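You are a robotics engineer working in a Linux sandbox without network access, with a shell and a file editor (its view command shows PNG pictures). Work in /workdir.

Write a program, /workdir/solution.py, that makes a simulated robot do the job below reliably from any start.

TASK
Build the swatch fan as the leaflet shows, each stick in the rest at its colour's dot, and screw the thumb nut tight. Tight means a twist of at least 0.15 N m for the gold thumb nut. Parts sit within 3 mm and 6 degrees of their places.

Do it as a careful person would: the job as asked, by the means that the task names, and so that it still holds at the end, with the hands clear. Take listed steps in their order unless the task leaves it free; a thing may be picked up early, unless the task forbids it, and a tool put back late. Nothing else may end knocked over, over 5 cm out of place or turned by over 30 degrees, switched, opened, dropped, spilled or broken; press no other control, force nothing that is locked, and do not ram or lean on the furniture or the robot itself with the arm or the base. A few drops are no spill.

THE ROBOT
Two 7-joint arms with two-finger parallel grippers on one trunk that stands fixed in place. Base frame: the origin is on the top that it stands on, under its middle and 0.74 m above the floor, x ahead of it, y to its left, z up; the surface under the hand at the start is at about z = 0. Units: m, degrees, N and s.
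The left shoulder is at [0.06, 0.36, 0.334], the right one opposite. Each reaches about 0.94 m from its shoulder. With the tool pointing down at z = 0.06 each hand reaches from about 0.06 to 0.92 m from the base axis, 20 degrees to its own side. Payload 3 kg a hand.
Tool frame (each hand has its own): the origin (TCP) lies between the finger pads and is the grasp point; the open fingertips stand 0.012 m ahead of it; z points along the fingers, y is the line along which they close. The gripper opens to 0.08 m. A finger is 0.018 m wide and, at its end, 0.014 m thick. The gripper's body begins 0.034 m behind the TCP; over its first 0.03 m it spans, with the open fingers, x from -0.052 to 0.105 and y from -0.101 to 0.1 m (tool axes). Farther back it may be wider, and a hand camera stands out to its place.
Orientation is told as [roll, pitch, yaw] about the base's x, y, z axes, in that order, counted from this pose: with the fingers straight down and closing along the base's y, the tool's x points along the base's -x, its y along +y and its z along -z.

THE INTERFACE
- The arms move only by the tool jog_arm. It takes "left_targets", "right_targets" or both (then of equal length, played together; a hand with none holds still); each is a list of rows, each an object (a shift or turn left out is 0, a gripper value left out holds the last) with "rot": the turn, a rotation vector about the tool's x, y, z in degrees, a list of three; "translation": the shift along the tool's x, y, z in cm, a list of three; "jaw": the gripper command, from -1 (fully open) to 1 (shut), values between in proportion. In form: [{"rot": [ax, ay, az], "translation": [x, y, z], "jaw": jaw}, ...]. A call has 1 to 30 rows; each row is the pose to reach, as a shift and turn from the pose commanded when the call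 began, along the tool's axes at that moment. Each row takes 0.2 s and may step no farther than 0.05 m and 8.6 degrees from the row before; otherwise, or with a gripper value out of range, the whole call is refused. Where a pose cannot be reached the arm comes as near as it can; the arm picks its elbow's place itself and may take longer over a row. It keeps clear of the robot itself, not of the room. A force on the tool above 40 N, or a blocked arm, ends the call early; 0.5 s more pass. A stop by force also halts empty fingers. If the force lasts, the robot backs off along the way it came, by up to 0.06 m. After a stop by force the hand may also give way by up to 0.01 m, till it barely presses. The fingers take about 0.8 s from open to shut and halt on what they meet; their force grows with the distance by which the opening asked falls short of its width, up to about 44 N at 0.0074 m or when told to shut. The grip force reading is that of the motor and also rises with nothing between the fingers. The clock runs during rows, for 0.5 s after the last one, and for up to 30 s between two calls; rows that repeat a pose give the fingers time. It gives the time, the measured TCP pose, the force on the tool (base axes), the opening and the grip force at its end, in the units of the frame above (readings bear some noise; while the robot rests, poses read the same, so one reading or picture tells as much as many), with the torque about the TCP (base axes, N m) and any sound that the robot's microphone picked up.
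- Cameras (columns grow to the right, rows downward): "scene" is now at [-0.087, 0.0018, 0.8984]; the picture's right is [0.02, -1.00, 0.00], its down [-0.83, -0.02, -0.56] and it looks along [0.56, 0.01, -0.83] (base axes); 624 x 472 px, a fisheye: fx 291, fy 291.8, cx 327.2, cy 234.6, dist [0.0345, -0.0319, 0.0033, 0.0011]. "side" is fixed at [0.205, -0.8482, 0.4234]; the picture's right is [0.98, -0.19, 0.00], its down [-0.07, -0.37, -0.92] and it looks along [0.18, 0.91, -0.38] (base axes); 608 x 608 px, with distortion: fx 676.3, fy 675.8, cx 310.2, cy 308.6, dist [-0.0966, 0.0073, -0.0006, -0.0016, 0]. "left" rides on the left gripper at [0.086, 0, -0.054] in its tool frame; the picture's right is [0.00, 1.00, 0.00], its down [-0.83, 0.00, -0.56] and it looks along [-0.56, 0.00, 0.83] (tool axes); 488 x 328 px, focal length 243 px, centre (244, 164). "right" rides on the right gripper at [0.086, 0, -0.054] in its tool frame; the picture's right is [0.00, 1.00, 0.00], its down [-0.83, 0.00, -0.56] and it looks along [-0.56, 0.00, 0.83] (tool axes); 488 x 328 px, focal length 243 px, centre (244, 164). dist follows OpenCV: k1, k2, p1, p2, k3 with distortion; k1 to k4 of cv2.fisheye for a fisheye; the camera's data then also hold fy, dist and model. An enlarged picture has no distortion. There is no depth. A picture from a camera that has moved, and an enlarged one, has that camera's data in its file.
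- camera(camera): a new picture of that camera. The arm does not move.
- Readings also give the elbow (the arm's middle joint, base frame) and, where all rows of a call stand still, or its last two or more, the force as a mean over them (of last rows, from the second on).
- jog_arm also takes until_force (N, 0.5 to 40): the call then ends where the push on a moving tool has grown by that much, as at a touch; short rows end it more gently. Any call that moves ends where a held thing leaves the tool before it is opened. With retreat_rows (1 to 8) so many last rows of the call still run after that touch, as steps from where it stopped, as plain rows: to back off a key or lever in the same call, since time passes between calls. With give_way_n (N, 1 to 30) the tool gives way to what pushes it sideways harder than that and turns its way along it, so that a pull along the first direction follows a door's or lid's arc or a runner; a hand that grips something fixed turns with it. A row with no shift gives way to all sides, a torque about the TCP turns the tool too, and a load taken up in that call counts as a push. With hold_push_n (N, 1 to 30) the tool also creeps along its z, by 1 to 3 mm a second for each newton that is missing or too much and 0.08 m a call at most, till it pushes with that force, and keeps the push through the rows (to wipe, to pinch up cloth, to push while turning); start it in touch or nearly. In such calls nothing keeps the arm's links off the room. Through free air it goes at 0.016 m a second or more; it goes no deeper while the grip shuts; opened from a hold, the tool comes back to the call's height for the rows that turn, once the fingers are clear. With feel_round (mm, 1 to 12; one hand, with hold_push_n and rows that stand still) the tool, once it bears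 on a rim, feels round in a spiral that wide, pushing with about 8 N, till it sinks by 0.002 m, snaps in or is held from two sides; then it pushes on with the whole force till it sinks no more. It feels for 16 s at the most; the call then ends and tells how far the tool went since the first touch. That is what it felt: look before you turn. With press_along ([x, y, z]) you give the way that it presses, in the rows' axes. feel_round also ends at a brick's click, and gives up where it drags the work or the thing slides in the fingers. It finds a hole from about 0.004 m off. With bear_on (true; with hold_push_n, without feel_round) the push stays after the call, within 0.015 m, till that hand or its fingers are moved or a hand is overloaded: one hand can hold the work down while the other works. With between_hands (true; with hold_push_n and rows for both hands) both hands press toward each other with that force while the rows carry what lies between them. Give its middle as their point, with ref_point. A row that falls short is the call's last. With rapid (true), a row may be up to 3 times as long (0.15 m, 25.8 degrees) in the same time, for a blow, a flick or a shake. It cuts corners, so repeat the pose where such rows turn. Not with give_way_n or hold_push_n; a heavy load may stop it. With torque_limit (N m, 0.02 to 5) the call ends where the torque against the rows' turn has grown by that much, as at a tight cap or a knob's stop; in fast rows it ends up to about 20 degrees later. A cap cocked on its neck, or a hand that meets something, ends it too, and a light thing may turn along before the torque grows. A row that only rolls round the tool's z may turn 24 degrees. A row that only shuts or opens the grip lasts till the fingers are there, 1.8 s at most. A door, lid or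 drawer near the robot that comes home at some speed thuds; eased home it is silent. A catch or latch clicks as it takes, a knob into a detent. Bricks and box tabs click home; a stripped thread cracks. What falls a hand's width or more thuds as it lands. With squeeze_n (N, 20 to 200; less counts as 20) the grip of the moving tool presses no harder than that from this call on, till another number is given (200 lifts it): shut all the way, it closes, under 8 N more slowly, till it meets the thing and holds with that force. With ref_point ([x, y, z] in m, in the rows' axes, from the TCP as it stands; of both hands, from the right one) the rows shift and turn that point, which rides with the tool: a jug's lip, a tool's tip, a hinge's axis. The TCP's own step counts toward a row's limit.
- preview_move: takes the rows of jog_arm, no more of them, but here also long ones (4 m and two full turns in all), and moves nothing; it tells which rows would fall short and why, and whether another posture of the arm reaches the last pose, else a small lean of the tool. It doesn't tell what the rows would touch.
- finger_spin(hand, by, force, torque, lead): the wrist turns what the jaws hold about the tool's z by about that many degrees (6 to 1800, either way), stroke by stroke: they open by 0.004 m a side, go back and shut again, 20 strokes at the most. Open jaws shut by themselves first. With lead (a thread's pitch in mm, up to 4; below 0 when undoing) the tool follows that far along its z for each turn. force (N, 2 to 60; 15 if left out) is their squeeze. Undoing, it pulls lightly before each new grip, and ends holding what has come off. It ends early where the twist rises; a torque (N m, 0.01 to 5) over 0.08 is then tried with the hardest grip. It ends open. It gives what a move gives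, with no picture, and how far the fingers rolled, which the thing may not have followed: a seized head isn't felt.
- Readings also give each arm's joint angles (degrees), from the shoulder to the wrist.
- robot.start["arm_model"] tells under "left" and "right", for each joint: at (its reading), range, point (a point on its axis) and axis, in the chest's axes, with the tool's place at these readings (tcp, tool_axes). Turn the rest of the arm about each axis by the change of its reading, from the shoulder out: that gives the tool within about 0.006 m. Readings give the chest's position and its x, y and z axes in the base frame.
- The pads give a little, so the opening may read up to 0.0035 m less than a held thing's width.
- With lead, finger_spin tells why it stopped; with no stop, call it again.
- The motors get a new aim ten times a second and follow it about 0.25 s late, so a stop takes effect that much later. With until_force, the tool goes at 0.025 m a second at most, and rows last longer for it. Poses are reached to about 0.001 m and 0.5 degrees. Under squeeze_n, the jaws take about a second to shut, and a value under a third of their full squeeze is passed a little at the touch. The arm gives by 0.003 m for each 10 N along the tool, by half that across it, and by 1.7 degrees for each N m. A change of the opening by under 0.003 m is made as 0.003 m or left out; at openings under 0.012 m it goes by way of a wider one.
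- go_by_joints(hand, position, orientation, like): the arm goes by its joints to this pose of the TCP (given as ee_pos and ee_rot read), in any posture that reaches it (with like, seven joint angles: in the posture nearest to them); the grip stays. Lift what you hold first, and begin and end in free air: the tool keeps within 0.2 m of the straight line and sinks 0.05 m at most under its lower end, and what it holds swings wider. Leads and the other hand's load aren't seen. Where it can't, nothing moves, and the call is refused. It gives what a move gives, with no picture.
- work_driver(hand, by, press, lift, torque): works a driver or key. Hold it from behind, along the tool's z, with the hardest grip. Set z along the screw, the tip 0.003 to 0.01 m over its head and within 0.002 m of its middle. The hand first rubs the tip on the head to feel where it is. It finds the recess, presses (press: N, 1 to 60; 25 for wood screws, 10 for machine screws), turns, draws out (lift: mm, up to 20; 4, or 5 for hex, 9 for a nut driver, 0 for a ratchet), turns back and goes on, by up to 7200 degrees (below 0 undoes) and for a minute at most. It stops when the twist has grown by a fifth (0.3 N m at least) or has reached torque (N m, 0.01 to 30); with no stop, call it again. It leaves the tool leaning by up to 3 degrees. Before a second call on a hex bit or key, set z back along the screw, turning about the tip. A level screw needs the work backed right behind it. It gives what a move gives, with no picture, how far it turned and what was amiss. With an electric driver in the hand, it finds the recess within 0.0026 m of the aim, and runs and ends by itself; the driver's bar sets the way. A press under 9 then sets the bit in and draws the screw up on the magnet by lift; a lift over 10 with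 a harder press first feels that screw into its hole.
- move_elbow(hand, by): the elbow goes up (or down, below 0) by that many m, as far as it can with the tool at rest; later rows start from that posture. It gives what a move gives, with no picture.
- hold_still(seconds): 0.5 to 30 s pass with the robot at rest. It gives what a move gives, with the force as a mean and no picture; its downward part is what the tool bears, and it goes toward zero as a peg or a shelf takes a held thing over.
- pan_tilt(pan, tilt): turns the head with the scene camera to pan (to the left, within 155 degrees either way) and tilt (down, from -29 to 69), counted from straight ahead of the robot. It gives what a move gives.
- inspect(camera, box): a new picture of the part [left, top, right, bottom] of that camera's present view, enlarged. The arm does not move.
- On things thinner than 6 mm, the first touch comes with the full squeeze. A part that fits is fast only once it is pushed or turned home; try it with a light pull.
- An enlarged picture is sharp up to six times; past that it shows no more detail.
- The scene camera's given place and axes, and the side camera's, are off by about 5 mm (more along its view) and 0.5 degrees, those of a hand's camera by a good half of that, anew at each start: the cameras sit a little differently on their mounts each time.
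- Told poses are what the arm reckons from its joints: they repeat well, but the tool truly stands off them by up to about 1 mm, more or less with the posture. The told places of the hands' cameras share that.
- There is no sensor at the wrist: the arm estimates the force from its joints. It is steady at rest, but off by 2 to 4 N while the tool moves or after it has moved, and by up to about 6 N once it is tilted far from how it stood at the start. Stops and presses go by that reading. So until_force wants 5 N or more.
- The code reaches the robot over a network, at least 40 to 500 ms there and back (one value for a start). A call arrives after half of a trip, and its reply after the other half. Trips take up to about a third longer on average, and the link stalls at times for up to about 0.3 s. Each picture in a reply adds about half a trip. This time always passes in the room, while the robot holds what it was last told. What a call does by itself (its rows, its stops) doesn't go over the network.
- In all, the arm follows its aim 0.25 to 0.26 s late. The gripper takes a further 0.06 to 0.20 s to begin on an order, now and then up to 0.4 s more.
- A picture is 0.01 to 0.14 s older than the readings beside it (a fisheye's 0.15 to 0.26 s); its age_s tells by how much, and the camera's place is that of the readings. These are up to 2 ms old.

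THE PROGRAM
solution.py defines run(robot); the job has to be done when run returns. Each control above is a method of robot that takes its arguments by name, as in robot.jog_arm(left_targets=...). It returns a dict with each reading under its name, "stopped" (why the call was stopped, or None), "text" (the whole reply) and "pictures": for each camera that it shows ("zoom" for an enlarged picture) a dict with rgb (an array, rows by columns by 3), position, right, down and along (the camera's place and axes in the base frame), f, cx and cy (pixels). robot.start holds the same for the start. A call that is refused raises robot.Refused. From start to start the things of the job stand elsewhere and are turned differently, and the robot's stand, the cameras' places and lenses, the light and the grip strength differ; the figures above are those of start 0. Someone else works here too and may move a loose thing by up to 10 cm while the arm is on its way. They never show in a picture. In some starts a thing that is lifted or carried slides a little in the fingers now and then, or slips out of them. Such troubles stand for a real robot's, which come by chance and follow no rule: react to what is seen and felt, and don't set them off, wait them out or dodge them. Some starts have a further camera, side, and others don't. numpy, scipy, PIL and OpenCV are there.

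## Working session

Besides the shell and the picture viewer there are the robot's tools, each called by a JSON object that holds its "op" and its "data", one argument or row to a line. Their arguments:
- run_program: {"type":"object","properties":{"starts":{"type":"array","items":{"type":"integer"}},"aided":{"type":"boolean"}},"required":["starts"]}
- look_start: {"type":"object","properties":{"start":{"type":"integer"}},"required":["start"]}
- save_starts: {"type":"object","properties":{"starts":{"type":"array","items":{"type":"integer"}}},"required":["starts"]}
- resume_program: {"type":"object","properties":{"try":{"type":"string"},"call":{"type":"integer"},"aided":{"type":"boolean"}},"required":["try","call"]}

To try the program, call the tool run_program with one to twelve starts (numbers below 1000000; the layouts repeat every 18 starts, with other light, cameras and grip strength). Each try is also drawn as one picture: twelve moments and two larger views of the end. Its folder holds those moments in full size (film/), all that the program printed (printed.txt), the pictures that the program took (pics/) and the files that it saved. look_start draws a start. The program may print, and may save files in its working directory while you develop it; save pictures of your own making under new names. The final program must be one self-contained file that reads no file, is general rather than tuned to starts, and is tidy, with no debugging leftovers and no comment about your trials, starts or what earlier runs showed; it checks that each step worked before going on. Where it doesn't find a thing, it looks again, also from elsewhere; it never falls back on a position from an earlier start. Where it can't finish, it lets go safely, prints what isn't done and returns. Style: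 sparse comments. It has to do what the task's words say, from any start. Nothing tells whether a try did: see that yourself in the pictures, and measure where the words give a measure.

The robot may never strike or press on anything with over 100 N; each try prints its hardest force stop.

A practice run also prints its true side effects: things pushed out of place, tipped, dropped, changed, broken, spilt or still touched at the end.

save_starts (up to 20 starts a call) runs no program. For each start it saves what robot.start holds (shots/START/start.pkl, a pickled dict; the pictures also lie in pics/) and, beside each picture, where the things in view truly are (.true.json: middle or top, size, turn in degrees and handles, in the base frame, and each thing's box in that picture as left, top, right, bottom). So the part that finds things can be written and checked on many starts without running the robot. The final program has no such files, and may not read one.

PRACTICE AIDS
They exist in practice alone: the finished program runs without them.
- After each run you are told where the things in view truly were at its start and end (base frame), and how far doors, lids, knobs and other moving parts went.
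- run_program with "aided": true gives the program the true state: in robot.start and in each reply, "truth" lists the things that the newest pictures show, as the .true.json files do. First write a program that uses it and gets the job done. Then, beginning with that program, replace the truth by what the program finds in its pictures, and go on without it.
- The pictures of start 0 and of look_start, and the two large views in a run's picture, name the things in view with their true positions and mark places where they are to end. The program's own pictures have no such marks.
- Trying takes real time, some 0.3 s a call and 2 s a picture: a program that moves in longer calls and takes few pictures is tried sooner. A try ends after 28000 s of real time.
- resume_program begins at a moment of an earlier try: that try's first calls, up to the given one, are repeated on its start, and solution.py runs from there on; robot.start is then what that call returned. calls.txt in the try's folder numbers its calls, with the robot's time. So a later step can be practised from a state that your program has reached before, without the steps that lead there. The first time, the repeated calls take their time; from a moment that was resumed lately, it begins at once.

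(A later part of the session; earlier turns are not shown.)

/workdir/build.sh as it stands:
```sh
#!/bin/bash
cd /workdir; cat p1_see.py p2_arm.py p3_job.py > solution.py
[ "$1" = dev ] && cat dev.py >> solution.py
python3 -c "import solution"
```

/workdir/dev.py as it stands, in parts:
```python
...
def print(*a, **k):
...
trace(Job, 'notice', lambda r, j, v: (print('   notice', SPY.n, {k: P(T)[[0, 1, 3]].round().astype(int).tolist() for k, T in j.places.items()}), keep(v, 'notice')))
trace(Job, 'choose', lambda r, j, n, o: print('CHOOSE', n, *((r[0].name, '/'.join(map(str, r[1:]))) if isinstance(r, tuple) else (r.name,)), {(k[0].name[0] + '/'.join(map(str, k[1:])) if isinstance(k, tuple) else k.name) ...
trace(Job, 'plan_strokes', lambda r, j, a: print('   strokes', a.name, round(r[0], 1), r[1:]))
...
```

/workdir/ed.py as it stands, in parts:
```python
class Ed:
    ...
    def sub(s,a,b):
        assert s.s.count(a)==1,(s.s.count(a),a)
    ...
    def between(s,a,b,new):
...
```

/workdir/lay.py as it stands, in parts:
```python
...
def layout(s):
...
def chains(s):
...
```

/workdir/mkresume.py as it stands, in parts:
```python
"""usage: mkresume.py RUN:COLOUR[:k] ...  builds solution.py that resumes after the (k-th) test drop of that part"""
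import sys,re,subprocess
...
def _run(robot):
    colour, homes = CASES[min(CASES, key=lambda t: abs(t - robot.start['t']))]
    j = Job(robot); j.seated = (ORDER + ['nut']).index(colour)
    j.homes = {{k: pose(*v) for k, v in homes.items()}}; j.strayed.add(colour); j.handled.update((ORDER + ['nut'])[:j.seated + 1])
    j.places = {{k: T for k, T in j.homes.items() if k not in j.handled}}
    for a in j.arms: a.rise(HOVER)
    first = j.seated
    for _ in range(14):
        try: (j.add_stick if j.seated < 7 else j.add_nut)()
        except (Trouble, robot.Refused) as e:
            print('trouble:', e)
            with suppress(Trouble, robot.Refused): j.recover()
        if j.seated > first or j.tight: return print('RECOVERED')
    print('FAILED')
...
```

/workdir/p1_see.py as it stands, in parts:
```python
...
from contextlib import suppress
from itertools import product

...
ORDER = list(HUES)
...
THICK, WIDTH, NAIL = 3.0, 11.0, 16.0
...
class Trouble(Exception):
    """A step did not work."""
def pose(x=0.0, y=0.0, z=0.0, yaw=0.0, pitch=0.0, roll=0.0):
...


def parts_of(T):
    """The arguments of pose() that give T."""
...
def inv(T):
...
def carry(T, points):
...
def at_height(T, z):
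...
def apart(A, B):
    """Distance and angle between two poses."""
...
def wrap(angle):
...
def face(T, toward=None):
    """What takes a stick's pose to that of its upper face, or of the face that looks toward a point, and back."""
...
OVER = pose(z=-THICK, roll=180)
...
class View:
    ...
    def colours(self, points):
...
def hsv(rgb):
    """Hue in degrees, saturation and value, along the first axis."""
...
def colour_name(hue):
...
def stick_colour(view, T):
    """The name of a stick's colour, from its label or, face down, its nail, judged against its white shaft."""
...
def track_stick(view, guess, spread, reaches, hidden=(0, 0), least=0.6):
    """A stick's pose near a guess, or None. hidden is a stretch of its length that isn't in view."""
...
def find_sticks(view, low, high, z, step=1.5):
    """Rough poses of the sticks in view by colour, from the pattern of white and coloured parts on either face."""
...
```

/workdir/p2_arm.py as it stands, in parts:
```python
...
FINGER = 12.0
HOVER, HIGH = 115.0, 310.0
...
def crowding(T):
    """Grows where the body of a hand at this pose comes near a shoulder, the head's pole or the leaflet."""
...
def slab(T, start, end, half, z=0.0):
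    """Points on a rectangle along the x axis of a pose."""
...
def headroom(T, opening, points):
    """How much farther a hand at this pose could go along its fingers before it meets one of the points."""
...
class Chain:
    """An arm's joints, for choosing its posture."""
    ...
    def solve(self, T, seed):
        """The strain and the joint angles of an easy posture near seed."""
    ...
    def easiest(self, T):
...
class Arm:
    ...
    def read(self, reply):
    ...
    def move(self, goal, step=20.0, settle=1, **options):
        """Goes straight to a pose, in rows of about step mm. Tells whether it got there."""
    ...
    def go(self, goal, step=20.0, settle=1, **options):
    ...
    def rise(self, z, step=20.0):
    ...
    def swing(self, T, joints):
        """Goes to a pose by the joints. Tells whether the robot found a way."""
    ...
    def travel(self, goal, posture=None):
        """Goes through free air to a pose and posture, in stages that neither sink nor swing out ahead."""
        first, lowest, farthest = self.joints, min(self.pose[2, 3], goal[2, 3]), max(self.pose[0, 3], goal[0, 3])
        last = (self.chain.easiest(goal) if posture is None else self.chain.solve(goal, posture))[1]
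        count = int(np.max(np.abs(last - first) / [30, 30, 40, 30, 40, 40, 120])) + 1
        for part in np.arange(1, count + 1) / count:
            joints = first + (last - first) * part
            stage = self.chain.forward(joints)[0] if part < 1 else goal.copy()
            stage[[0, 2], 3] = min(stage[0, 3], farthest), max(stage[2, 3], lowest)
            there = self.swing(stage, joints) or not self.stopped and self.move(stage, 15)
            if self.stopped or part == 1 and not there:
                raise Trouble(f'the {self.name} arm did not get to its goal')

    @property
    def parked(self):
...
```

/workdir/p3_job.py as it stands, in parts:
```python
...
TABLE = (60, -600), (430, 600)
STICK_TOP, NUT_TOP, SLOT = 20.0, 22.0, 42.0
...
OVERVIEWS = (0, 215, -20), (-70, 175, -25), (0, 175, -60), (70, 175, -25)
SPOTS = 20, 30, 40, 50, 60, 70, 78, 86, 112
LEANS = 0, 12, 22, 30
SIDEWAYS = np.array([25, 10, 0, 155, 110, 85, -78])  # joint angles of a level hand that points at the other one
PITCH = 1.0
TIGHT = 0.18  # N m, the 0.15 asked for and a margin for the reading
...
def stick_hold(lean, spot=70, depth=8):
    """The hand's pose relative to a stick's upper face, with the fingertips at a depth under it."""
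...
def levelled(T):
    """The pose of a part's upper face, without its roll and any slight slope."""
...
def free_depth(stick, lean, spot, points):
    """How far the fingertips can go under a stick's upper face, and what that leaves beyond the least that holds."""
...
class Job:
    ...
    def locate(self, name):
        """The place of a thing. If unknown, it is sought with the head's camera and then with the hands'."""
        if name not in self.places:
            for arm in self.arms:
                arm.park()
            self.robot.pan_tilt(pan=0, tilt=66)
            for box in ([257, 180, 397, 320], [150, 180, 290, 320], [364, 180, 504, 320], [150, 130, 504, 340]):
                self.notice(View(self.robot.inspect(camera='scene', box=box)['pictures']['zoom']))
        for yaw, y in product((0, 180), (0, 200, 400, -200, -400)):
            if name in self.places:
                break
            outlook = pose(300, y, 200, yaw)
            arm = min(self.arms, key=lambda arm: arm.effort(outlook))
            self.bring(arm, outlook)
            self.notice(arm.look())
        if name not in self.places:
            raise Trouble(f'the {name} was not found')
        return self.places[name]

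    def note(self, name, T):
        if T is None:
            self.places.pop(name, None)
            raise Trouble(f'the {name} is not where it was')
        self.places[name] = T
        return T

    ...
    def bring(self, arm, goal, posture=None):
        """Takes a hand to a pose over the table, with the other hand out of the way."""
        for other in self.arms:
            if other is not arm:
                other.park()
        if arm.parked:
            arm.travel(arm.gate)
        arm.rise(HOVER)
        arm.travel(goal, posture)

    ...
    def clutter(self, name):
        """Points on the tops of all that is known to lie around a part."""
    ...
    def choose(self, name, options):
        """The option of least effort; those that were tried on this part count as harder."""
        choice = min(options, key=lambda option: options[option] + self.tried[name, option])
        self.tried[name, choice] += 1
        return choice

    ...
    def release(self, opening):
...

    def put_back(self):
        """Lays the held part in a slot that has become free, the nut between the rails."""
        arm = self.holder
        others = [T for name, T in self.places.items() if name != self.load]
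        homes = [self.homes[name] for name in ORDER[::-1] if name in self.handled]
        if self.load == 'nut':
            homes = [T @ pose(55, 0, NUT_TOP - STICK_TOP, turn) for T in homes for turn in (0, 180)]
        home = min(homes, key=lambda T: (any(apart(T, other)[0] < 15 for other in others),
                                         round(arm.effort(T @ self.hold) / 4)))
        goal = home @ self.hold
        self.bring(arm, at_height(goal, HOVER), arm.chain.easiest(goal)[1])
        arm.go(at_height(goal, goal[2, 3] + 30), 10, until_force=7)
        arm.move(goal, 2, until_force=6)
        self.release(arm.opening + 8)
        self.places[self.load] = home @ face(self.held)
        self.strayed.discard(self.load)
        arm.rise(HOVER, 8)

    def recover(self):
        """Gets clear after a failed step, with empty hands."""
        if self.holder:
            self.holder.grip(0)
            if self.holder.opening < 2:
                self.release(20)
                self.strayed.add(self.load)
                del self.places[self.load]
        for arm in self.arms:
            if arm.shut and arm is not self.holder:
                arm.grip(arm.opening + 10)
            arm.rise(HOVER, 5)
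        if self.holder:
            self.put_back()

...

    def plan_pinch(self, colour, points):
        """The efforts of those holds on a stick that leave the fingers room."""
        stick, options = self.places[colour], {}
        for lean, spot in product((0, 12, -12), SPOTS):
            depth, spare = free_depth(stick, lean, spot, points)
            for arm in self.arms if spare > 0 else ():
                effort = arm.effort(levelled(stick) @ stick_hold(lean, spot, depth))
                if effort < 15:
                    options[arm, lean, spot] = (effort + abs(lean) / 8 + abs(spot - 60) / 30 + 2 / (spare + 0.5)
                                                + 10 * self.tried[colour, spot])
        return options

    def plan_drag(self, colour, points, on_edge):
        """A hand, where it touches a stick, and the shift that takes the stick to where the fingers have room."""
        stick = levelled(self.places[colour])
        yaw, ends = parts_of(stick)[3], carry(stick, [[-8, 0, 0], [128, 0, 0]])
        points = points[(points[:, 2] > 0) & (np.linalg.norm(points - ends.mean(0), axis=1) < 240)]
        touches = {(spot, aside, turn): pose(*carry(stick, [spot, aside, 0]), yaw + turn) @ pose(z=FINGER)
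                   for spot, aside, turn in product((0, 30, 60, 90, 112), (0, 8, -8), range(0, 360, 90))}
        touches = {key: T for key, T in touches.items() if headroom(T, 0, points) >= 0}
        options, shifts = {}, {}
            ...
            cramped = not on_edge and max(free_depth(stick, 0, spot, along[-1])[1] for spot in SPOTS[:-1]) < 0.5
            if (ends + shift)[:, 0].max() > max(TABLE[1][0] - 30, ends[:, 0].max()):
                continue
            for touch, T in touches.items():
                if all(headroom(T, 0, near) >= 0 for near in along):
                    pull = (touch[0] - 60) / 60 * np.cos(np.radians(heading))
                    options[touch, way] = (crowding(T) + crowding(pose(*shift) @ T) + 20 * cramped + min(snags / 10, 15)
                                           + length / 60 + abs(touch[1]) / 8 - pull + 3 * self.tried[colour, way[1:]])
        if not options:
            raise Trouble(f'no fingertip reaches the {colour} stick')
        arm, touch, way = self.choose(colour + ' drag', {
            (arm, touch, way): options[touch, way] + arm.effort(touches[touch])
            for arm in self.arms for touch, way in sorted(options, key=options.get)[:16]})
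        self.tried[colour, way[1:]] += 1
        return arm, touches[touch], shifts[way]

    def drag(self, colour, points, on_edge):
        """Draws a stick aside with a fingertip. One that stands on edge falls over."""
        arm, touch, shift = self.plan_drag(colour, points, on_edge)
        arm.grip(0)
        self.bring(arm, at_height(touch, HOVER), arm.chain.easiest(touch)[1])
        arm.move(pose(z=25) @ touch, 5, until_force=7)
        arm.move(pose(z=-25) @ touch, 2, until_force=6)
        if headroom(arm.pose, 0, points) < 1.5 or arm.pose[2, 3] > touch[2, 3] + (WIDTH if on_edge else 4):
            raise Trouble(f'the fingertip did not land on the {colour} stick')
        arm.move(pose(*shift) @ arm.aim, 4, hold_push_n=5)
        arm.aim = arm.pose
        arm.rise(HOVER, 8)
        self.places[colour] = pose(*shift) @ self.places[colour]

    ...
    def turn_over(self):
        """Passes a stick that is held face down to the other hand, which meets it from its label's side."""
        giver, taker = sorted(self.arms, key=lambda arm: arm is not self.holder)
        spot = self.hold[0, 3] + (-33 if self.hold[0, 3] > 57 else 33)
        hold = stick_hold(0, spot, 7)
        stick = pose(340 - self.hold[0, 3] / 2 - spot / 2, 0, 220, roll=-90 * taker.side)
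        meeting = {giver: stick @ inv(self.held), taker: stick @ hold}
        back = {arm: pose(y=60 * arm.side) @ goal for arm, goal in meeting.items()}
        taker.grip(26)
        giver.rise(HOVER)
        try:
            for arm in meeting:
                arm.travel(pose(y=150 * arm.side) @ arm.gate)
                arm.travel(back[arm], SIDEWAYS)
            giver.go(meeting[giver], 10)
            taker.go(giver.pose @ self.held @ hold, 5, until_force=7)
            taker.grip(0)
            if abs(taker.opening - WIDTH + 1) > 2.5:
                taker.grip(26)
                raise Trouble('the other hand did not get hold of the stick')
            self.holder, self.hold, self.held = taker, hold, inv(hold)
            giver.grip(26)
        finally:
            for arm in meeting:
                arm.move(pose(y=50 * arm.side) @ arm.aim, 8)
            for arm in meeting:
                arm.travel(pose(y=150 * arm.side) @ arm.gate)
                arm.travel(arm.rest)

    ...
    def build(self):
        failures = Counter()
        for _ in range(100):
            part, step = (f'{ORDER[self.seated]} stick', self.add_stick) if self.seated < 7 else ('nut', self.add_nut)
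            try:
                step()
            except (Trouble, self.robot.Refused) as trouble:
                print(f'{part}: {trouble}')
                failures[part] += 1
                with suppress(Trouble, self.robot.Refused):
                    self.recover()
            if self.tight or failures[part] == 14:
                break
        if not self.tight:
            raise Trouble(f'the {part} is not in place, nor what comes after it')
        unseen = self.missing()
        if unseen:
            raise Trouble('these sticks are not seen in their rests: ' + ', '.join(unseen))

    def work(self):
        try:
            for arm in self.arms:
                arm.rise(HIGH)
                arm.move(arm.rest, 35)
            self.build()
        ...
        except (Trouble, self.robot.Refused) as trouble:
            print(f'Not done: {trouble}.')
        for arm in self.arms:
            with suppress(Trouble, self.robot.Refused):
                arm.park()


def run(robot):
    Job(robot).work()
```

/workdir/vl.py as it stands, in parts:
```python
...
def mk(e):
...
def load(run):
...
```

```bash
cd /workdir; cp p1_see.py p1_v35.bak; cp p2_arm.py p2_v35.bak; cp p3_job.py p3_v35.bak
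cat > an26.py <<'EOF'
from lay import *
c=chains(4)[0]
def eff(c,T):
    st,j=c.easiest(T); h,k=c.solve(at_height(T,HOVER),j); return max(st,h)+crowding(T), j, k
old=Chain.strain
def new(self,joints,places):
    return np.r_[old(self,joints,places), max(abs(joints[1]*np.sin(np.radians(joints[2])))-6,0)/1.5]
for name,f in (('old',old),('new',new)):
    Chain.strain=f
    for yaw in (0,-90):
        print(name,yaw)
        for x in range(400,99,-50):
            print(x,' '.join('%5.0f/%3.0f/%3.0f'%((lambda e:(min(e[0],999),e[1][2],e[1][3]))(eff(c,pose(x,y,15,yaw)))) for y in range(350,-301,-50)))
EOF
./build.sh; python3 an26.py
```

```text
old 0
400     4/  0/163     3/  0/162     2/ -0/160     2/  0/157     2/ -0/153     2/ -0/148     2/  0/142     2/ -0/136     2/ -0/128     2/ -0/120     2/ -0/111     2/ -0/100     2/ -0/ 88     2/ -0/ 72
350    14/ 11/163    12/  9/163     8/  6/163     4/  2/163     1/  0/160     0/  0/155     0/ -0/149     0/ -0/142     0/  0/134     0/ -0/126     0/  0/117     0/ -0/106     0/ -0/ 95     0/ -0/ 80
300   113/ -6/162    54/ -6/162    21/ 40/165    14/ 12/163     6/  4/163     1/  0/161     0/  0/154     0/ -0/147     0/ -0/139     0/ -0/131     0/ -0/122     0/ -0/112     0/ -0/100     0/ -0/ 87
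250   414/ -6/164   134/ -6/164    22/ -7/163    65/ -6/162    15/ 14/162     5/  4/163     0/ -0/159     0/ -1/152     0/ -0/144     0/  0/135     0/ -0/126     0/  0/116     0/ -0/104   110/ -0/ 91
200   999/-20/172   793/-17/170    52/ -9/166    22/ -7/163    21/ 46/168    12/  9/163     2/  0/163     0/  0/155     0/ -0/147     0/ -0/138     0/ -0/129     0/ -0/119    23/ -0/108   771/ -0/ 95
150   999/-10/174   999/-17/174   371/-20/171    98/ -7/165    22/-13/164   583/ 26/166    20/  4/164   225/  0/158    15/  2/149     0/  3/140     0/  2/131    71/  1/121   346/  2/110   999/ 23/ 96
100   999/ -8/174   999/ -9/174   999/-21/174   721/-14/168    45/-28/167    62/-13/174   160/ -4/167   999/  1/159   156/  5/150     4/  9/141    18/ 10/132   700/ 10/122   999/ 10/111   999/ 20/ 99
old -90
400    40/  0/163    39/  0/162    38/  0/160    38/  0/157    38/ -0/153    38/ -1/148    38/ -0/142    38/ -0/136    38/ -0/128    38/ -0/120    38/ -0/111    38/ -0/100    38/ -0/ 88    38/ -0/ 72
350    15/ 11/163    13/  9/163     9/  6/163     5/  2/163     2/  0/160     1/ -0/155     1/  0/149     1/ -0/142     1/ -0/134     1/ -0/126     1/  0/117     1/ -0/106     1/ -0/ 95     1/ -0/ 80
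300   113/ -6/162    54/ -6/162    27/ 40/165    14/ 12/163     6/  4/163     1/  0/161     0/ -0/154     0/ -0/147     0/ -0/139     0/  0/131     0/ -0/122     0/ -0/112     0/ -0/100     0/ -0/ 87
250   339/-22/168   100/ -8/164    23/ -7/163    65/ -6/162    15/ 14/162     5/  4/163     0/  0/159     0/ -1/152     0/ -0/144     0/ -0/135     0/ -0/126     0/ -0/116     0/ -0/104    71/ -0/ 91
200   999/-32/174   723/-18/170    45/ -9/166    22/ -7/163    21/ 46/168    12/  9/163     2/  0/163     0/ -0/155     0/ -0/147     0/ -0/138     0/ -0/129     0/ -0/119    16/ -0/108   699/ -0/ 95
150   999/-16/174   999/-17/174   382/-20/171   123/ -7/165    22/-13/164   583/ 26/166    10/  4/164   156/ -0/158     5/  2/149     0/  3/140     0/  2/131     0/  1/121   133/  2/110   999/ 35/ 95
100   999/ -9/174   999/ -9/174   999/-21/174   834/-14/168    69/-28/167    44/-41/165   164/ -5/163   999/  2/159   159/ 13/149     3/ 19/140     1/ 17/131    25/ 15/121   744/ 12/111   999/ 39/ 97
new 0
400     4/  0/163     3/  0/162     2/  0/160     2/ -0/157     2/ -1/153     2/ -0/148     2/ -0/142     2/  0/136     2/  0/128     2/ -0/120     2/ -0/111     2/ -0/100     2/ -0/ 88     2/ -0/ 72
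350    20/ 11/163    12/  9/163     8/  6/163     4/  2/163     1/  0/160     0/  0/155     0/ -0/149     0/ -0/142     0/  0/134     0/ -0/126     0/  0/117     0/ -0/106     0/ -0/ 95     0/ -0/ 80
300   434/ -6/162   339/ -6/162   186/ 22/172    24/ 12/163     6/  4/163     1/ -0/161     0/  0/154     0/ -0/147     0/ -0/139     0/  0/131     0/ -0/122     0/ -0/112     0/ -0/100     0/ -0/ 87
250   427/ -6/164   147/ -6/164    36/ -7/163   380/ -6/162    41/ 13/162     5/  4/163     0/ -0/159     0/ -1/152     0/  0/144     0/ -0/135     0/ -0/126     0/  0/116     0/ -0/104   110/ -0/ 91
200   999/-20/172   802/-17/170    65/ -9/166    36/ -7/163   583/ -5/162    12/  9/163     2/  0/163     0/  0/155     0/ -0/147     0/ -0/138     0/  0/129     0/ -0/119    23/ -0/108   771/ -0/ 95
150   999/-10/174   999/-17/174   378/-20/171   111/ -7/165    35/-13/164    79/ 23/168    20/  4/164   225/ -0/158    15/  2/149     0/  3/140     0/  2/131    71/  1/121   346/  2/110   999/  8/ 98
100   999/ -8/174   999/ -9/174   999/-21/174   729/-14/168    57/-20/166   174/-13/174   160/ -4/167   999/  1/159   156/  5/150     4/  9/141    18/ 10/132   700/ 10/122   999/  9/111   999/  9/100
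new -90
400    40/  0/163    39/  0/162    38/  0/160    38/  0/157    38/  0/153    38/ -0/148    38/ -0/142    38/ -0/136    38/ -0/128    38/ -0/120    38/ -0/111    38/ -0/100    38/ -0/ 88    38/ -0/ 72
350    21/ 11/163    13/  9/163     9/  6/163     5/  2/163     2/  0/160     1/  0/155     1/ -1/149     1/ -0/142     1/  0/134     1/ -0/126     1/  0/117     1/ -0/106     1/ -0/ 95     1/ -0/ 80
300   434/ -6/162   339/ -6/162   186/ 22/172    24/ 12/163     6/  4/163     1/ -0/161     0/ -0/154     0/ -0/147     0/ -0/139     0/ -0/131     0/ -0/122     0/ -0/112     0/ -0/100     0/ -0/ 87
250   391/-20/167   132/ -8/164    48/ -7/163   380/ -6/162    41/ 13/162     5/  4/163     0/  0/159     0/ -1/152     0/ -0/144     0/ -0/135     0/ -0/126     0/  0/116     0/ -0/104    71/ -0/ 91
200   999/-25/173   742/-18/170    60/ -9/166    37/ -7/163   583/ -5/162    12/  9/163     2/  0/163     0/ -0/155     0/ -0/147     0/ -0/138     0/  0/129     0/ -0/119    16/ -0/108   699/ -0/ 95
150   999/-16/174   999/-17/174   389/-20/171   136/ -7/165    35/-13/164   583/ 23/168    10/  4/164   156/ -0/158     5/  2/149     0/  3/140     0/  2/131     0/  1/121   133/  2/110   999/  8/ 98
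100   999/ -9/174   999/ -9/174   999/-21/174   842/-14/168    81/-20/166   176/-22/173   164/ -5/163   999/  2/159   159/ 13/149     3/ 13/141     1/ 12/132    25/ 10/122   744/  9/111   999/  9/100
```

```bash
cd /workdir; grep -n "notice" runs/035_start13/detail.txt | head -12 | cut -c1-300; cat > an27.py <<'EOF'
from vl import *
from lay import layout
import glob,sys
for d in sorted(glob.glob('runs/03[45]_*')+glob.glob('runs/026_*')+glob.glob('runs/023_*')):
    run=d[5:]; s=int(d.split('start')[1])%18; L=layout(s)
    try: E=[e for e in load(run) if e['tag']=='notice'][:4]
    except Exception as e: print(run,'no log'); continue
    out=[]
    for e in E:
        v=mk(e)
        for z in (THICK,STICK_TOP):
            for k,T in find_sticks(v,*TABLE,z).items():
                if k not in L: continue
                dd=np.hypot(*(T-L[k])[:2,3]); dy=wrap(parts_of(T@face(T))[3]-parts_of(L[k])[3])
                if dd>25 or abs(dy)>10 or T[2,2]<0: out.append((e['n'],z,k,parts_of(T).round().astype(int).tolist()))
    print(run,out,flush=True)
EOF
timeout 550 python3 an27.py
```

```text
1:   notice 6 {'purple': [255, 197, 3], 'yellow': [257, 155, 3], 'stand': [267, -37, 0]}
2:   notice 7 {'purple': [255, 197, 3], 'yellow': [257, 155, 3], 'stand': [267, -37, 0], 'green': [248, 280, 3], 'red': [252, 239, 3], 'orange': [250, 194, 92]}
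3:   notice 8 {'purple': [255, 197, 3], 'yellow': [257, 155, 3], 'stand': [267, -37, 0], 'green': [248, 280, 3], 'red': [252, 239, 3], 'orange': [250, 194, 92], 'blue': [264, -302, 5], 'teal': [266, -343, 5], 'nut': [324, -380, 0]}
4:   notice 9 {'purple': [255, 197, 3], 'yellow': [257, 155, 3], 'stand': [267, -37, 0], 'green': [248, 280, 3], 'red': [252, 239, 3], 'orange': [250, 194, 92], 'blue': [264, -302, 5], 'teal': [266, -343, 5], 'nut': [324, -380, 0]}
24:   notice 55 {'yellow': [257, 155, 3], 'stand': [272, -31, 0], 'green': [248, 280, 3], 'red': [252, 239, 3], 'orange': [250, 194, 92], 'blue': [264, -302, 5], 'teal': [266, -343, 5], 'nut': [324, -380, 0], 'purple': [259, 61, 43]}
25:   notice 56 {'yellow': [257, 155, 3], 'stand': [272, -31, 0], 'green': [248, 280, 3], 'red': [252, 239, 3], 'orange': [250, 194, 92], 'blue': [264, -302, 5], 'teal': [266, -343, 5], 'nut': [324, -380, 0], 'purple': [259, 61, 43]}
26:   notice 57 {'yellow': [257, 155, 3], 'stand': [272, -31, 0], 'green': [248, 280, 3], 'red': [252, 239, 3], 'orange': [250, 194, 92], 'blue': [264, -302, 5], 'teal': [266, -343, 5], 'nut': [324, -380, 0], 'purple': [259, 61, 43]}
27:   notice 58 {'yellow': [257, 155, 3], 'stand': [272, -31, 0], 'green': [248, 280, 3], 'red': [252, 239, 3], 'orange': [250, 194, 92], 'blue': [264, -302, 5], 'teal': [266, -343, 5], 'nut': [324, -380, 0], 'purple': [259, 61, 43]}
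46:   notice 99 {'yellow': [257, 155, 3], 'stand': [272, -31, 0], 'green': [248, 280, 3], 'red': [252, 239, 3], 'orange': [250, 194, 92], 'blue': [264, -302, 5], 'teal': [266, -343, 5], 'nut': [324, -380, 0], 'purple': [191, -7, 74]}
47:   notice 100 {'yellow': [257, 155, 3], 'stand': [272, -31, 0], 'green': [248, 280, 3], 'red': [252, 239, 3], 'orange': [250, 194, 92], 'blue': [264, -302, 5], 'teal': [266, -343, 5], 'nut': [324, -380, 0], 'purple': [191, -7, 74]}
48:   notice 101 {'yellow': [257, 155, 3], 'stand': [272, -31, 0], 'green': [248, 280, 3], 'red': [252, 239, 3], 'orange': [250, 194, 92], 'blue': [264, -302, 5], 'teal': [266, -343, 5], 'nut': [324, -380, 0], 'purple': [191, -7, 74]}
49:   notice 102 {'yellow': [257, 155, 3], 'stand': [272, -31, 0], 'green': [248, 280, 3], 'red': [252, 239, 3], 'orange': [250, 194, 92], 'blue': [264, -302, 5], 'teal': [266, -343, 5], 'nut': [324, -380, 0], 'purple': [191, -7, 74]}
023_start19 []
023_start20 [(9, 3.0, 'orange', [244, 201, 11, 92, -10, 174]), (9, 20.0, 'orange', [239, 198, 24, 90, -5, 174])]
023_start26 [(8, 3.0, 'orange', [259, 310, 4, 92, -7, 178]), (8, 20.0, 'orange', [254, 305, 17, 90, -4, 177])]
023_start27 [(7, 3.0, 'orange', [252, 258, -1, 90, -6, 176]), (7, 20.0, 'orange', [247, 254, 14, 89, -3, 177])]
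023_start28 []
023_start34 [(8, 20.0, 'orange', [273, 191, 33, 102, -9, 173])]
023_start35 []
023_start7 [(9, 3.0, 'orange', [275, 348, 0, 92, -5, 174]), (9, 20.0, 'orange', [268, 341, 18, 90, -2, 175])]
026_start1 [(7, 20.0, 'orange', [251, 305, 16, 79, -2, 178])]
026_start10 []
026_start12 [(8, 20.0, 'orange', [277, 259, 23, 90, -4, 179])]
026_start16 [(8, 20.0, 'orange', [271, 188, 33, 102, -9, 175])]
026_start17 [(9, 20.0, 'orange', [257, 245, 19, 71, 0, 171])]
026_start2 [(8, 20.0, 'orange', [230, 204, 20, 91, -8, 174])]
026_start8 [(7, 3.0, 'orange', [265, -181, 0, 0, -3, 1]), (7, 3.0, 'blue', [264, -224, 3, 0, -3, 2]), (8, 3.0, 'orange', [266, 285, 6, 89, -3, 174]), (8, 20.0, 'orange', [261, 281, 18, 88, -1, 175]), (9, 3.0, 'orange', [265, -182, 1, 0, -3, 4]), (9, 3.0, 'teal', [264, -268, 2, 0, -3, 4]), (9, 3.0, 'blue', [264, -224, 4, 0, -2, 4]), (10, 3.0, 'orange', [263, -182, 4, 0, -2, 5]), (10, 3.0, 'blue', [263, -224, 5, 0, -2, 5]), (10, 3.0, 'teal', [264, -268, 1, 0, -2, 7])]
026_start9 []
034_start12 [(8, 20.0, 'orange', [278, 259, 22, 86, -4, 178])]
034_start13 [(7, 20.0, 'orange', [249, 194, 26, 94, -6, 174])]
034_start2 [(8, 20.0, 'orange', [230, 204, 21, 91, -7, 174])]
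034_start3 [(7, 3.0, 'orange', [277, 220, 3, 88, -6, 176]), (7, 20.0, 'orange', [272, 217, 14, 87, -4, 176])]
034_start8 [(7, 3.0, 'orange', [265, -181, 1, 0, -3, 2]), (7, 3.0, 'blue', [264, -223, 5, 0, -2, 2]), (8, 3.0, 'orange', [269, 287, -1, 89, -4, 174]), (8, 20.0, 'orange', [261, 281, 19, 88, -1, 174]), (9, 3.0, 'orange', [264, -181, 2, 0, -3, 2]), (9, 3.0, 'teal', [264, -267, 3, 0, -3, 3]), (9, 3.0, 'blue', [264, -224, 4, 0, -2, 4]), (10, 3.0, 'blue', [264, -225, 3, 0, -2, 5]), (10, 3.0, 'orange', [263, -182, 4, 0, -2, 6]), (10, 3.0, 'teal', [264, -268, 3, 0, -1, 7])]
034_start9 [(9, 20.0, 'orange', [256, 249, 20, 87, -2, 173])]
035_start11 [(8, 20.0, 'orange', [243, 213, 21, 87, -5, 173])]
035_start13 [(7, 20.0, 'orange', [250, 194, 26, 92, -7, 171])]
035_start15 [(8, 20.0, 'orange', [195, 247, 24, 95, -7, 175])]
035_start3 [(7, 3.0, 'orange', [277, 220, 3, 88, -7, 175]), (7, 20.0, 'orange', [272, 217, 15, 87, -4, 175])]
035_start4 [(8, 20.0, 'orange', [238, 213, 17, 92, -7, 174])]
035_start5 [(9, 3.0, 'red', [302, 429, 5, -3, -4, -1]), (9, 3.0, 'yellow', [299, 341, 7, -3, -4, -2]), (9, 3.0, 'green', [303, 473, 5, -4, -5, -1]), (9, 3.0, 'purple', [300, 385, 6, -3, -4, -1]), (9, 20.0, 'orange', [293, 378, 19, 90, -3, 178]), (11, 3.0, 'red', [300, 428, 8, -3, -3, -5]), (11, 3.0, 'green', [302, 472, 7, -3, -4, -7]), (11, 3.0, 'yellow', [299, 342, 5, -2, -4, -6]), (11, 3.0, 'purple', [301, 386, 6, -3, -4, -6])]
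035_start6 [(8, 20.0, 'orange', [194, 242, 19, 86, -4, 177])]
035_start7 [(9, 3.0, 'orange', [276, 348, -1, 92, -5, 174]), (9, 20.0, 'orange', [268, 341, 18, 90, -2, 175])]
```

```bash
cd /workdir; cat > an28.py <<'EOF'
from vl import *
from lay import layout
import glob,sys,solution
rows=[]
for d in sorted(glob.glob('runs/03[45]_*')+glob.glob('runs/026_*')+glob.glob('runs/025_*')):
    run=d[5:]
    try: E=[e for e in load(run) if e['tag']=='notice']
    except Exception as e: continue
    E=E[:4]+E[4:][:28]
    for e in E:
        v=mk(e)
        if v.hand is not None: continue
        for z in (THICK,STICK_TOP):
            for k,T in find_sticks(v,*TABLE,z).items():
                if T[2,2]>0: continue
                paint=np.median(v.colours(carry(T,list(product((108,113,118),(-4,0,4),[0])))),0)
                around=v.colours(carry(T,[[x,y,0] for x in (108,113,118) for y in (-13,13)]+[[134,y,0] for y in (-4,0,4)]))
                dl=np.log(around+10)-np.log(paint+10)
                print(run,e['n'],z,k,parts_of(T)[[0,1,2,3]].round().astype(int).tolist(),'d %.2f'%np.median(np.linalg.norm(dl,axis=1)),'tint %.2f'%hsv(paint)[1],'hue %.0f'%hsv(paint)[0],flush=True)
EOF
timeout 570 python3 an28.py > an28.txt; awk '{print $4, $(NF-4)}' an28.txt | sort -k2 -n | awk '{printf "%s:%s ",substr($1,1,3),$2}'; echo; grep orange an28.txt | sort -t d -k3 | awk '$(NF-4)>0.2' | head -50
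```

```text
ora:0.03 ora:0.03 ora:0.03 ora:0.03 ora:0.03 ora:0.04 ora:0.04 ora:0.04 ora:0.04 ora:0.04 ora:0.04 ora:0.04 ora:0.04 ora:0.05 ora:0.05 ora:0.05 ora:0.05 ora:0.05 ora:0.05 ora:0.05 ora:0.05 ora:0.05 ora:0.05 ora:0.05 ora:0.05 ora:0.05 ora:0.05 ora:0.05 ora:0.06 ora:0.06 ora:0.06 ora:0.06 ora:0.06 ora:0.06 ora:0.06 ora:0.06 ora:0.07 ora:0.07 ora:0.07 ora:0.08 ora:0.08 ora:0.08 ora:0.09 ora:0.09 ora:0.10 ora:0.11 ora:0.12 ora:0.14 ora:0.14 ora:0.16 ora:0.17 ora:0.18 ora:0.18 ora:0.19 yel:0.27 gre:0.36 gre:0.37 gre:0.49 tea:0.57 tea:0.58 tea:0.58 tea:0.58 tea:0.59 tea:0.62 yel:0.62 yel:0.62 tea:0.65 gre:0.69 pur:0.69 pur:0.70 pur:0.70 gre:0.71 pur:0.71 pur:0.72 tea:0.73 pur:0.74 pur:0.75 pur:0.78 pur:0.79 pur:0.79 pur:0.79 pur:0.79 pur:0.79 ora:0.80 pur:0.80 pur:0.80 pur:0.80 pur:0.80 pur:0.80 pur:0.81 pur:0.81 pur:0.81 pur:0.81 pur:0.82 pur:0.82 ora:0.83 pur:0.83 pur:0.84 pur:0.93 pur:0.94 pur:0.94 pur:0.94 pur:0.94 pur:0.94 pur:0.94 pur:0.94 pur:0.94 pur:0.95 pur:0.95 pur:0.95 pur:0.95 pur:0.95 yel:0.99 yel:0.99 gre:1.03 ora:1.17 ora:1.19 gre:1.20 yel:1.20 gre:1.21 yel:1.21 yel:1.21 yel:1.22 gre:1.52 yel:1.52 yel:1.53 yel:1.54 yel:1.57 
026_start16 489 20.0 orange [273, -53, 25, -123] d 1.17 tint 0.93 hue 22
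026_start16 489 3.0 orange [273, -53, 24, -124] d 1.19 tint 0.93 hue 22
026_start16 492 20.0 orange [273, -54, 22, -125] d 0.83 tint 0.86 hue 19
026_start16 492 3.0 orange [275, -55, 18, -124] d 0.80 tint 0.86 hue 19
```

```bash
cd /workdir; awk '$(NF-4)>0.1 && $(NF-4)<0.6' an28.txt; grep orange an28.txt | awk '{print $(NF-2)}' | sort -n | tr '\n' ' '
```

```text
026_start1 7 20.0 orange [251, 305, 16, 79] d 0.12 tint 0.48 hue 34
026_start12 397 20.0 yellow [255, 58, 19, 18] d 0.27 tint 0.53 hue 44
026_start16 8 20.0 orange [271, 188, 33, 102] d 0.14 tint 0.53 hue 32
026_start17 9 20.0 orange [257, 245, 19, 71] d 0.11 tint 0.49 hue 33
026_start2 388 20.0 green [250, 98, 13, -51] d 0.36 tint 0.27 hue 110
026_start2 420 3.0 green [259, 100, -7, -52] d 0.49 tint 0.37 hue 111
026_start9 169 20.0 teal [271, -128, 9, 97] d 0.59 tint 0.53 hue 178
026_start9 172 3.0 teal [275, -130, -1, 96] d 0.58 tint 0.45 hue 180
026_start9 172 20.0 teal [266, -127, 20, 96] d 0.57 tint 0.50 hue 180
026_start9 216 3.0 teal [276, -131, -3, 98] d 0.58 tint 0.47 hue 180
026_start9 216 20.0 teal [265, -127, 22, 96] d 0.58 tint 0.47 hue 180
026_start9 327 20.0 green [231, 205, 21, 29] d 0.37 tint 0.26 hue 132
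034_start12 8 20.0 orange [278, 259, 22, 86] d 0.19 tint 0.40 hue 32
034_start12 49 20.0 orange [278, 259, 22, 86] d 0.18 tint 0.41 hue 33
034_start12 97 20.0 orange [281, 262, 14, 88] d 0.14 tint 0.42 hue 33
034_start12 186 20.0 orange [278, 259, 22, 87] d 0.16 tint 0.41 hue 33
034_start12 242 20.0 orange [278, 259, 22, 87] d 0.18 tint 0.41 hue 33
034_start12 312 20.0 orange [278, 259, 22, 86] d 0.17 tint 0.41 hue 33
0.40 0.41 0.41 0.41 0.41 0.41 0.41 0.41 0.41 0.41 0.42 0.42 0.42 0.42 0.43 0.43 0.44 0.44 0.44 0.44 0.45 0.45 0.47 0.47 0.47 0.47 0.47 0.48 0.48 0.48 0.48 0.48 0.48 0.48 0.48 0.48 0.48 0.48 0.48 0.48 0.48 0.48 0.48 0.48 0.49 0.49 0.49 0.50 0.50 0.51 0.51 0.52 0.52 0.53 0.86 0.86 0.93 0.93 
```

```bash
cd /workdir; cat ed.py; cat > e.py <<'EOF'
from ed import Ed
e=Ed('p1_see.py')
e.between('def stick_colour(view, T):','def track_stick(','''def stick_colour(view, T):
    """The name of a stick's colour, from its label or, face down, its nail, judged against its white shaft."""
    def colours(along, across=(0,)):
        return view.colours(carry(T @ face(T), list(product(along, across, [0]))))

    if face(T) is OVER:
        paint, white = np.median(colours((108, 113, 118), (-4, 0, 4)), 0), colours(range(46, 76, 3))
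        around = np.vstack([colours((108, 113, 118), (-13, 13)), colours([134], (-4, 0, 4))])
        if np.median(np.linalg.norm(np.log((around + 10) / (paint + 10)), axis=1)) < 0.3:
            return None
    else:
        paint, white = np.median(colours(range(46, 76, 3)), 0), colours((26, 30, 34, 85, 88, 91))
    white = np.median(white, 0) + 1
    hue, tint, _ = hsv(paint / np.sqrt(white / white.max() / [1.0, 0.96, 0.9]))
    return colour_name(hue) if tint > 0.25 and white.min() > 0.55 * white.max() else None


''')
EOF
python3 - <<'EOF'
print(open('/workdir/ed.py').read())
EOF
```

```text
class Ed:
    def __init__(s,f): s.f=f; s.s=open(f).read()
    def sub(s,a,b):
        assert s.s.count(a)==1,(s.s.count(a),a)
        s.s=s.s.replace(a,b); s.save()
    def between(s,a,b,new):
        i=s.s.index(a); j=s.s.index(b,i); s.s=s.s[:i]+new+s.s[j:]; s.save()
    def save(s): open(s.f,'w').write(s.s)
class Ed:
    def __init__(s,f): s.f=f; s.s=open(f).read()
    def sub(s,a,b):
        assert s.s.count(a)==1,(s.s.count(a),a)
        s.s=s.s.replace(a,b); s.save()
    def between(s,a,b,new):
        i=s.s.index(a); j=s.s.index(b,i); s.s=s.s[:i]+new+s.s[j:]; s.save()
    def save(s): open(s.f,'w').write(s.s)
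```

```bash
cd /workdir; cat > e.py <<'EOF'
from ed import Ed
e=Ed('p1_see.py')
e.between('def stick_colour(view, T):','def track_stick(','''def stick_colour(view, T):
    """The name of a stick's colour, from its label or, face down, its nail, judged against its white shaft."""
    def colours(frame, along, across=(0,)):
        return view.colours(carry(frame, list(product(along, across, [0]))))

    if face(T) is OVER:
        paint, white = np.median(colours(T, (108, 113, 118), (-4, 0, 4)), 0), colours(T @ OVER, range(46, 76, 3))
        around = np.vstack([colours(T, (108, 113, 118), (-13, 13)), colours(T, [134], (-4, 0, 4))])
        if np.median(np.linalg.norm(np.log((around + 10) / (paint + 10)), axis=1)) < 0.3:
            return None
    else:
        paint, white = np.median(colours(T, range(46, 76, 3)), 0), colours(T, (26, 30, 34, 85, 88, 91))
    white = np.median(white, 0) + 1
    hue, tint, _ = hsv(paint / np.sqrt(white / white.max() / [1.0, 0.96, 0.9]))
    return colour_name(hue) if tint > 0.25 and white.min() > 0.55 * white.max() else None


''')
e=Ed('p2_arm.py')
e.sub('''            there = self.swing(stage, joints) or not self.stopped and self.move(stage, 15)
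''','''            there = self.swing(stage, joints)
            # Jogged toward a tight fold, the arm would swing its elbow out.
            if not there and not self.stopped and joints[3] < max(150, self.joints[3] - 5):
                there = self.move(stage, 15)
''')
e=Ed('p3_job.py')
e.sub('''LEANS = 0, 12, 22, 30
''','''LEANS = 0, 12, 22, 30
EASY = 8  # the most effort that is asked of an arm
''')
e.sub("product((0, 180), (0, 200, 400, -200, -400))","product((0, 180), (0, 250, -250))")
e.sub('''            self.places.pop(name, None)
            raise Trouble(f'the {name} is not where it was')''','''            self.places.pop(name, None)
            self.strayed |= self.handled & {name}
            raise Trouble(f'the {name} is not where it was')''')
e.sub('''        """Takes a hand to a pose over the table, with the other hand out of the way."""
''','''        """Takes a hand to a pose over the table, with the other hand out of the way."""
        if arm.chain.easiest(goal)[0] > EASY + 2:
            raise Trouble(f'the goal is too awkward for the {arm.name} arm')
''')
e.sub('''        choice = min(options, key=lambda option: options[option] + self.tried[name, option])
''','''        if not options:
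            raise Trouble(f'no way was found for the {name}')
        choice = min(options, key=lambda option: options[option] + self.tried[name, option])
''')
e.between('    def put_back(self):','    def recover(self):','''    def free_slots(self, name):
        """The places for a part in the slots that have become free. The nut's lie between the rails."""
        slots = [self.homes[colour] for colour in ORDER[::-1] if colour in self.handled | {name}]
        if name == 'nut':
            slots = [T @ pose(55, 0, NUT_TOP - STICK_TOP, turn) for T in slots for turn in (0, 180)]
        return [T for T in slots if all(apart(T, self.places[other])[0] > 15 for other in self.places.keys() - {name})]

    def bare_places(self, name):
        """Some places for a stick on the bare table between the arms, with room for the fingers."""
        points = self.clutter(name)
        points = np.vstack([points[points[:, 2] > 0], slab(pose(TABLE[1][0]), -20, 0, 300, 10)])
        grid = sorted(product(range(150, 380, 20), range(-160, 161, 20), (0, 45, -45, 90, -90)),
                      key=lambda place: np.hypot(place[0] - 280, place[1]))
        middles = (pose(x, y, THICK, yaw) for x, y, yaw in grid)
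        free = (T @ pose(-60) for T in middles if (np.abs(carry(inv(T), points)[:, :2]) > [80, 32]).any(1).all()
                and headroom(T @ pose(z=FINGER - THICK), WIDTH, points) > 0)
        return list(islice(free, 20))

    def lay_down(self, goal):
        arm = self.holder
        arm.move(goal, 2, until_force=6)
        self.release(arm.opening + 8)
        arm.rise(HOVER, 8)

    def put_back(self):
        """Lays the held part in a free slot or, where its hand reaches none, on the table for the other hand."""
        arm, name = self.holder, self.load
        places = slots = [T for T in self.free_slots(name) if arm.effort(T @ self.hold) < EASY]
        if not slots:
            places = self.bare_places(name)
        arms = [arm] if slots else self.arms
        place = places[self.choose(name + ' place', {index: sum(arm.effort(T @ self.hold) for arm in arms) + index / 4
                                                     for index, T in enumerate(places)})]
        goal = place @ self.hold
        self.bring(arm, at_height(goal, HOVER), arm.chain.easiest(goal)[1])
        arm.go(at_height(goal, goal[2, 3] + 30), 10, until_force=7)
        self.lay_down(goal)
        self.places[name] = place @ face(self.held)
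        self.strayed = self.strayed - {name} if slots else self.strayed | {name}

''')
e.between('    def plan_pinch(self, colour, points):','    def plan_drag(','''    def plan_pinch(self, colour, points):
        """The efforts of those holds on a stick that leave the fingers room."""
        stick, options = self.places[colour], {}
        layers = self.arms[::-1] if face(stick) is OVER else self.arms
        detour = {arm: all(layer.effort(T @ stick_hold(0, 60)) > EASY - 2 for T in self.free_slots(colour))
                  for arm, layer in zip(self.arms, layers)}
        for lean, spot in product((0, 12, -12), SPOTS):
            depth, spare = free_depth(stick, lean, spot, points)
            for arm in self.arms if spare > 0 else ():
                effort = arm.effort(levelled(stick) @ stick_hold(lean, spot, depth))
                if effort < EASY:
                    options[arm, lean, spot] = (effort + abs(lean) / 8 + abs(spot - 60) / 30 + 2 / (spare + 0.5)
                                                + 5 * detour[arm] + 10 * self.tried[colour, spot])
        return options

''')
e.sub('''        if not options:
            raise Trouble(f'no fingertip reaches the {colour} stick')
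        arm, touch, way = self.choose(colour + ' drag', {
            (arm, touch, way): options[touch, way] + arm.effort(touches[touch])
            for arm in self.arms for touch, way in sorted(options, key=options.get)[:16]})
''','''        efforts = {(arm, touch, way): max(arm.effort(touches[touch]), arm.effort(pose(*shifts[way]) @ touches[touch]))
                   for arm in self.arms for touch, way in sorted(options, key=options.get)[:16]}
        arm, touch, way = self.choose(colour + ' drag', {key: options[key[1:]] + effort
                                                         for key, effort in efforts.items() if effort < EASY})
''')
e.sub('''        if headroom(arm.pose, 0, points) < 1.5 or arm.pose[2, 3] > touch[2, 3] + (WIDTH if on_edge else 4):
''','''        gap = headroom(arm.pose, 0, points[points[:, 2] < arm.pose[2, 3]])
        if gap < 1.5 or arm.pose[2, 3] > touch[2, 3] + (WIDTH if on_edge else 4):
''')
e.sub('''                arm.travel(pose(y=150 * arm.side) @ arm.gate)
                arm.travel(arm.rest)
''','''                arm.travel(pose(y=150 * arm.side) @ arm.gate)
                if arm is not self.holder:
                    arm.travel(arm.rest)
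''')
e.sub('''            try:
                step()
            except (Trouble, self.robot.Refused) as trouble:
                print(f'{part}: {trouble}')
                failures[part] += 1
                with suppress(Trouble, self.robot.Refused):
                    self.recover()
''','''            try:
                self.recover()
                step()
            except (Trouble, self.robot.Refused) as trouble:
                print(f'{part}: {trouble}')
                failures[part] += 1
''')
e.sub('''            print(f'Not done: {trouble}.')
        for arm in self.arms:
''','''            print(f'Not done: {trouble}.')
        with suppress(Trouble, self.robot.Refused):
            self.recover()
        if self.holder:
            self.lay_down(at_height(self.holder.aim, 0))
        for arm in self.arms:
''')
e.sub('''        """Gets clear after a failed step, with empty hands."""''','''        """Gets both hands empty and clear of the table."""''')
Ed('p1_see.py').sub('from itertools import product','from itertools import islice, product')
e=Ed('mkresume.py')
e.sub('''        try: (j.add_stick if j.seated < 7 else j.add_nut)()
        except (Trouble, robot.Refused) as e:
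            print('trouble:', e)
            with suppress(Trouble, robot.Refused): j.recover()
''','''        try: j.recover(); (j.add_stick if j.seated < 7 else j.add_nut)()
        except (Trouble, robot.Refused) as e: print('trouble:', e)
''')
e=Ed('dev.py')
e.sub("else (r.name,)), {(k[0].name[0] + '/'.join(map(str, k[1:])) if isinstance(k, tuple) else k.name)","else (getattr(r, 'name', r),)), {(k[0].name[0] + '/'.join(map(str, k[1:])) if isinstance(k, tuple) else getattr(k, 'name', k))")
EOF
python3 e.py && ./build.sh && cat > an29.py <<'EOF'
from lay import *
import time
class A:
    def __init__(s,c,n): s.chain=c; s.name=n; s.side=c.side
    effort=Arm.effort
for s in range(18):
    L=layout(s); j=Job.__new__(Job); j.arms=[A(c,n) for c,n in zip(chains(s),('left','right'))]
    j.places={k:T for k,T in L.items() if k!='leaflet'}; j.homes={k:T for k,T in j.places.items() if k!='stand'}; j.seated=0; j.handled={'purple'}; j.strayed=set()
    t=time.time(); B=j.bare_places('purple'); t=time.time()-t
    h=stick_hold(0,60,7)
    e=[(sum(a.effort(T@h) for a in j.arms)+i/4,i) for i,T in enumerate(B)]
    ov=[max(a.chain.easiest(pose(*carry(L['stand'],[50,0,0])[:2],hh,y-20*a.side)@pose(ah))[0] for y,hh,ah in OVERVIEWS) for a in j.arms]
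    print(s,len(B),'%.1fs'%t,np.round(min(e)[0],1),parts_of(B[min(e)[1]]@pose(60))[[0,1,3]].round(),'slot',[round(a.effort(L['purple']@h)) for a in j.arms],'overview strain',np.round(ov,1),'leaflet',parts_of(L['leaflet'])[[0,1,3]].round() if 'leaflet' in L else None,flush=True)
print([[round(a.chain.easiest(pose(300,y,200,yaw))[0],1) for a in j.arms] for yaw,y in product((0,180),(0,250,-250))])
EOF
python3 an29.py
```

```text
0 20 0.9s 5.7 [170.  40. -90.] slot [4, 0] overview strain [9.9 2.7] leaflet [ 537. -158.    7.]
1 20 1.0s 4.3 [190. -60.   0.] slot [109, 0] overview strain [10.3  9.7] leaflet [565.  79.   1.]Traceback (most recent call last):
  File "/workdir/an29.py", line 13, in <module>
    print(s,len(B),'%.1fs'%t,np.round(min(e)[0],1),parts_of(B[min(e)[1]]@pose(60))[[0,1,3]].round(),'slot',[round(a.effort(L['purple']@h)) for a in j.arms],'overview strain',np.round(ov,1),'leaflet',parts_of(L['leaflet'])[[0,1,3]].round() if 'leaflet' in L else None,flush=True)
                                      ~~~^^^
ValueError: min() iterable argument is empty
```

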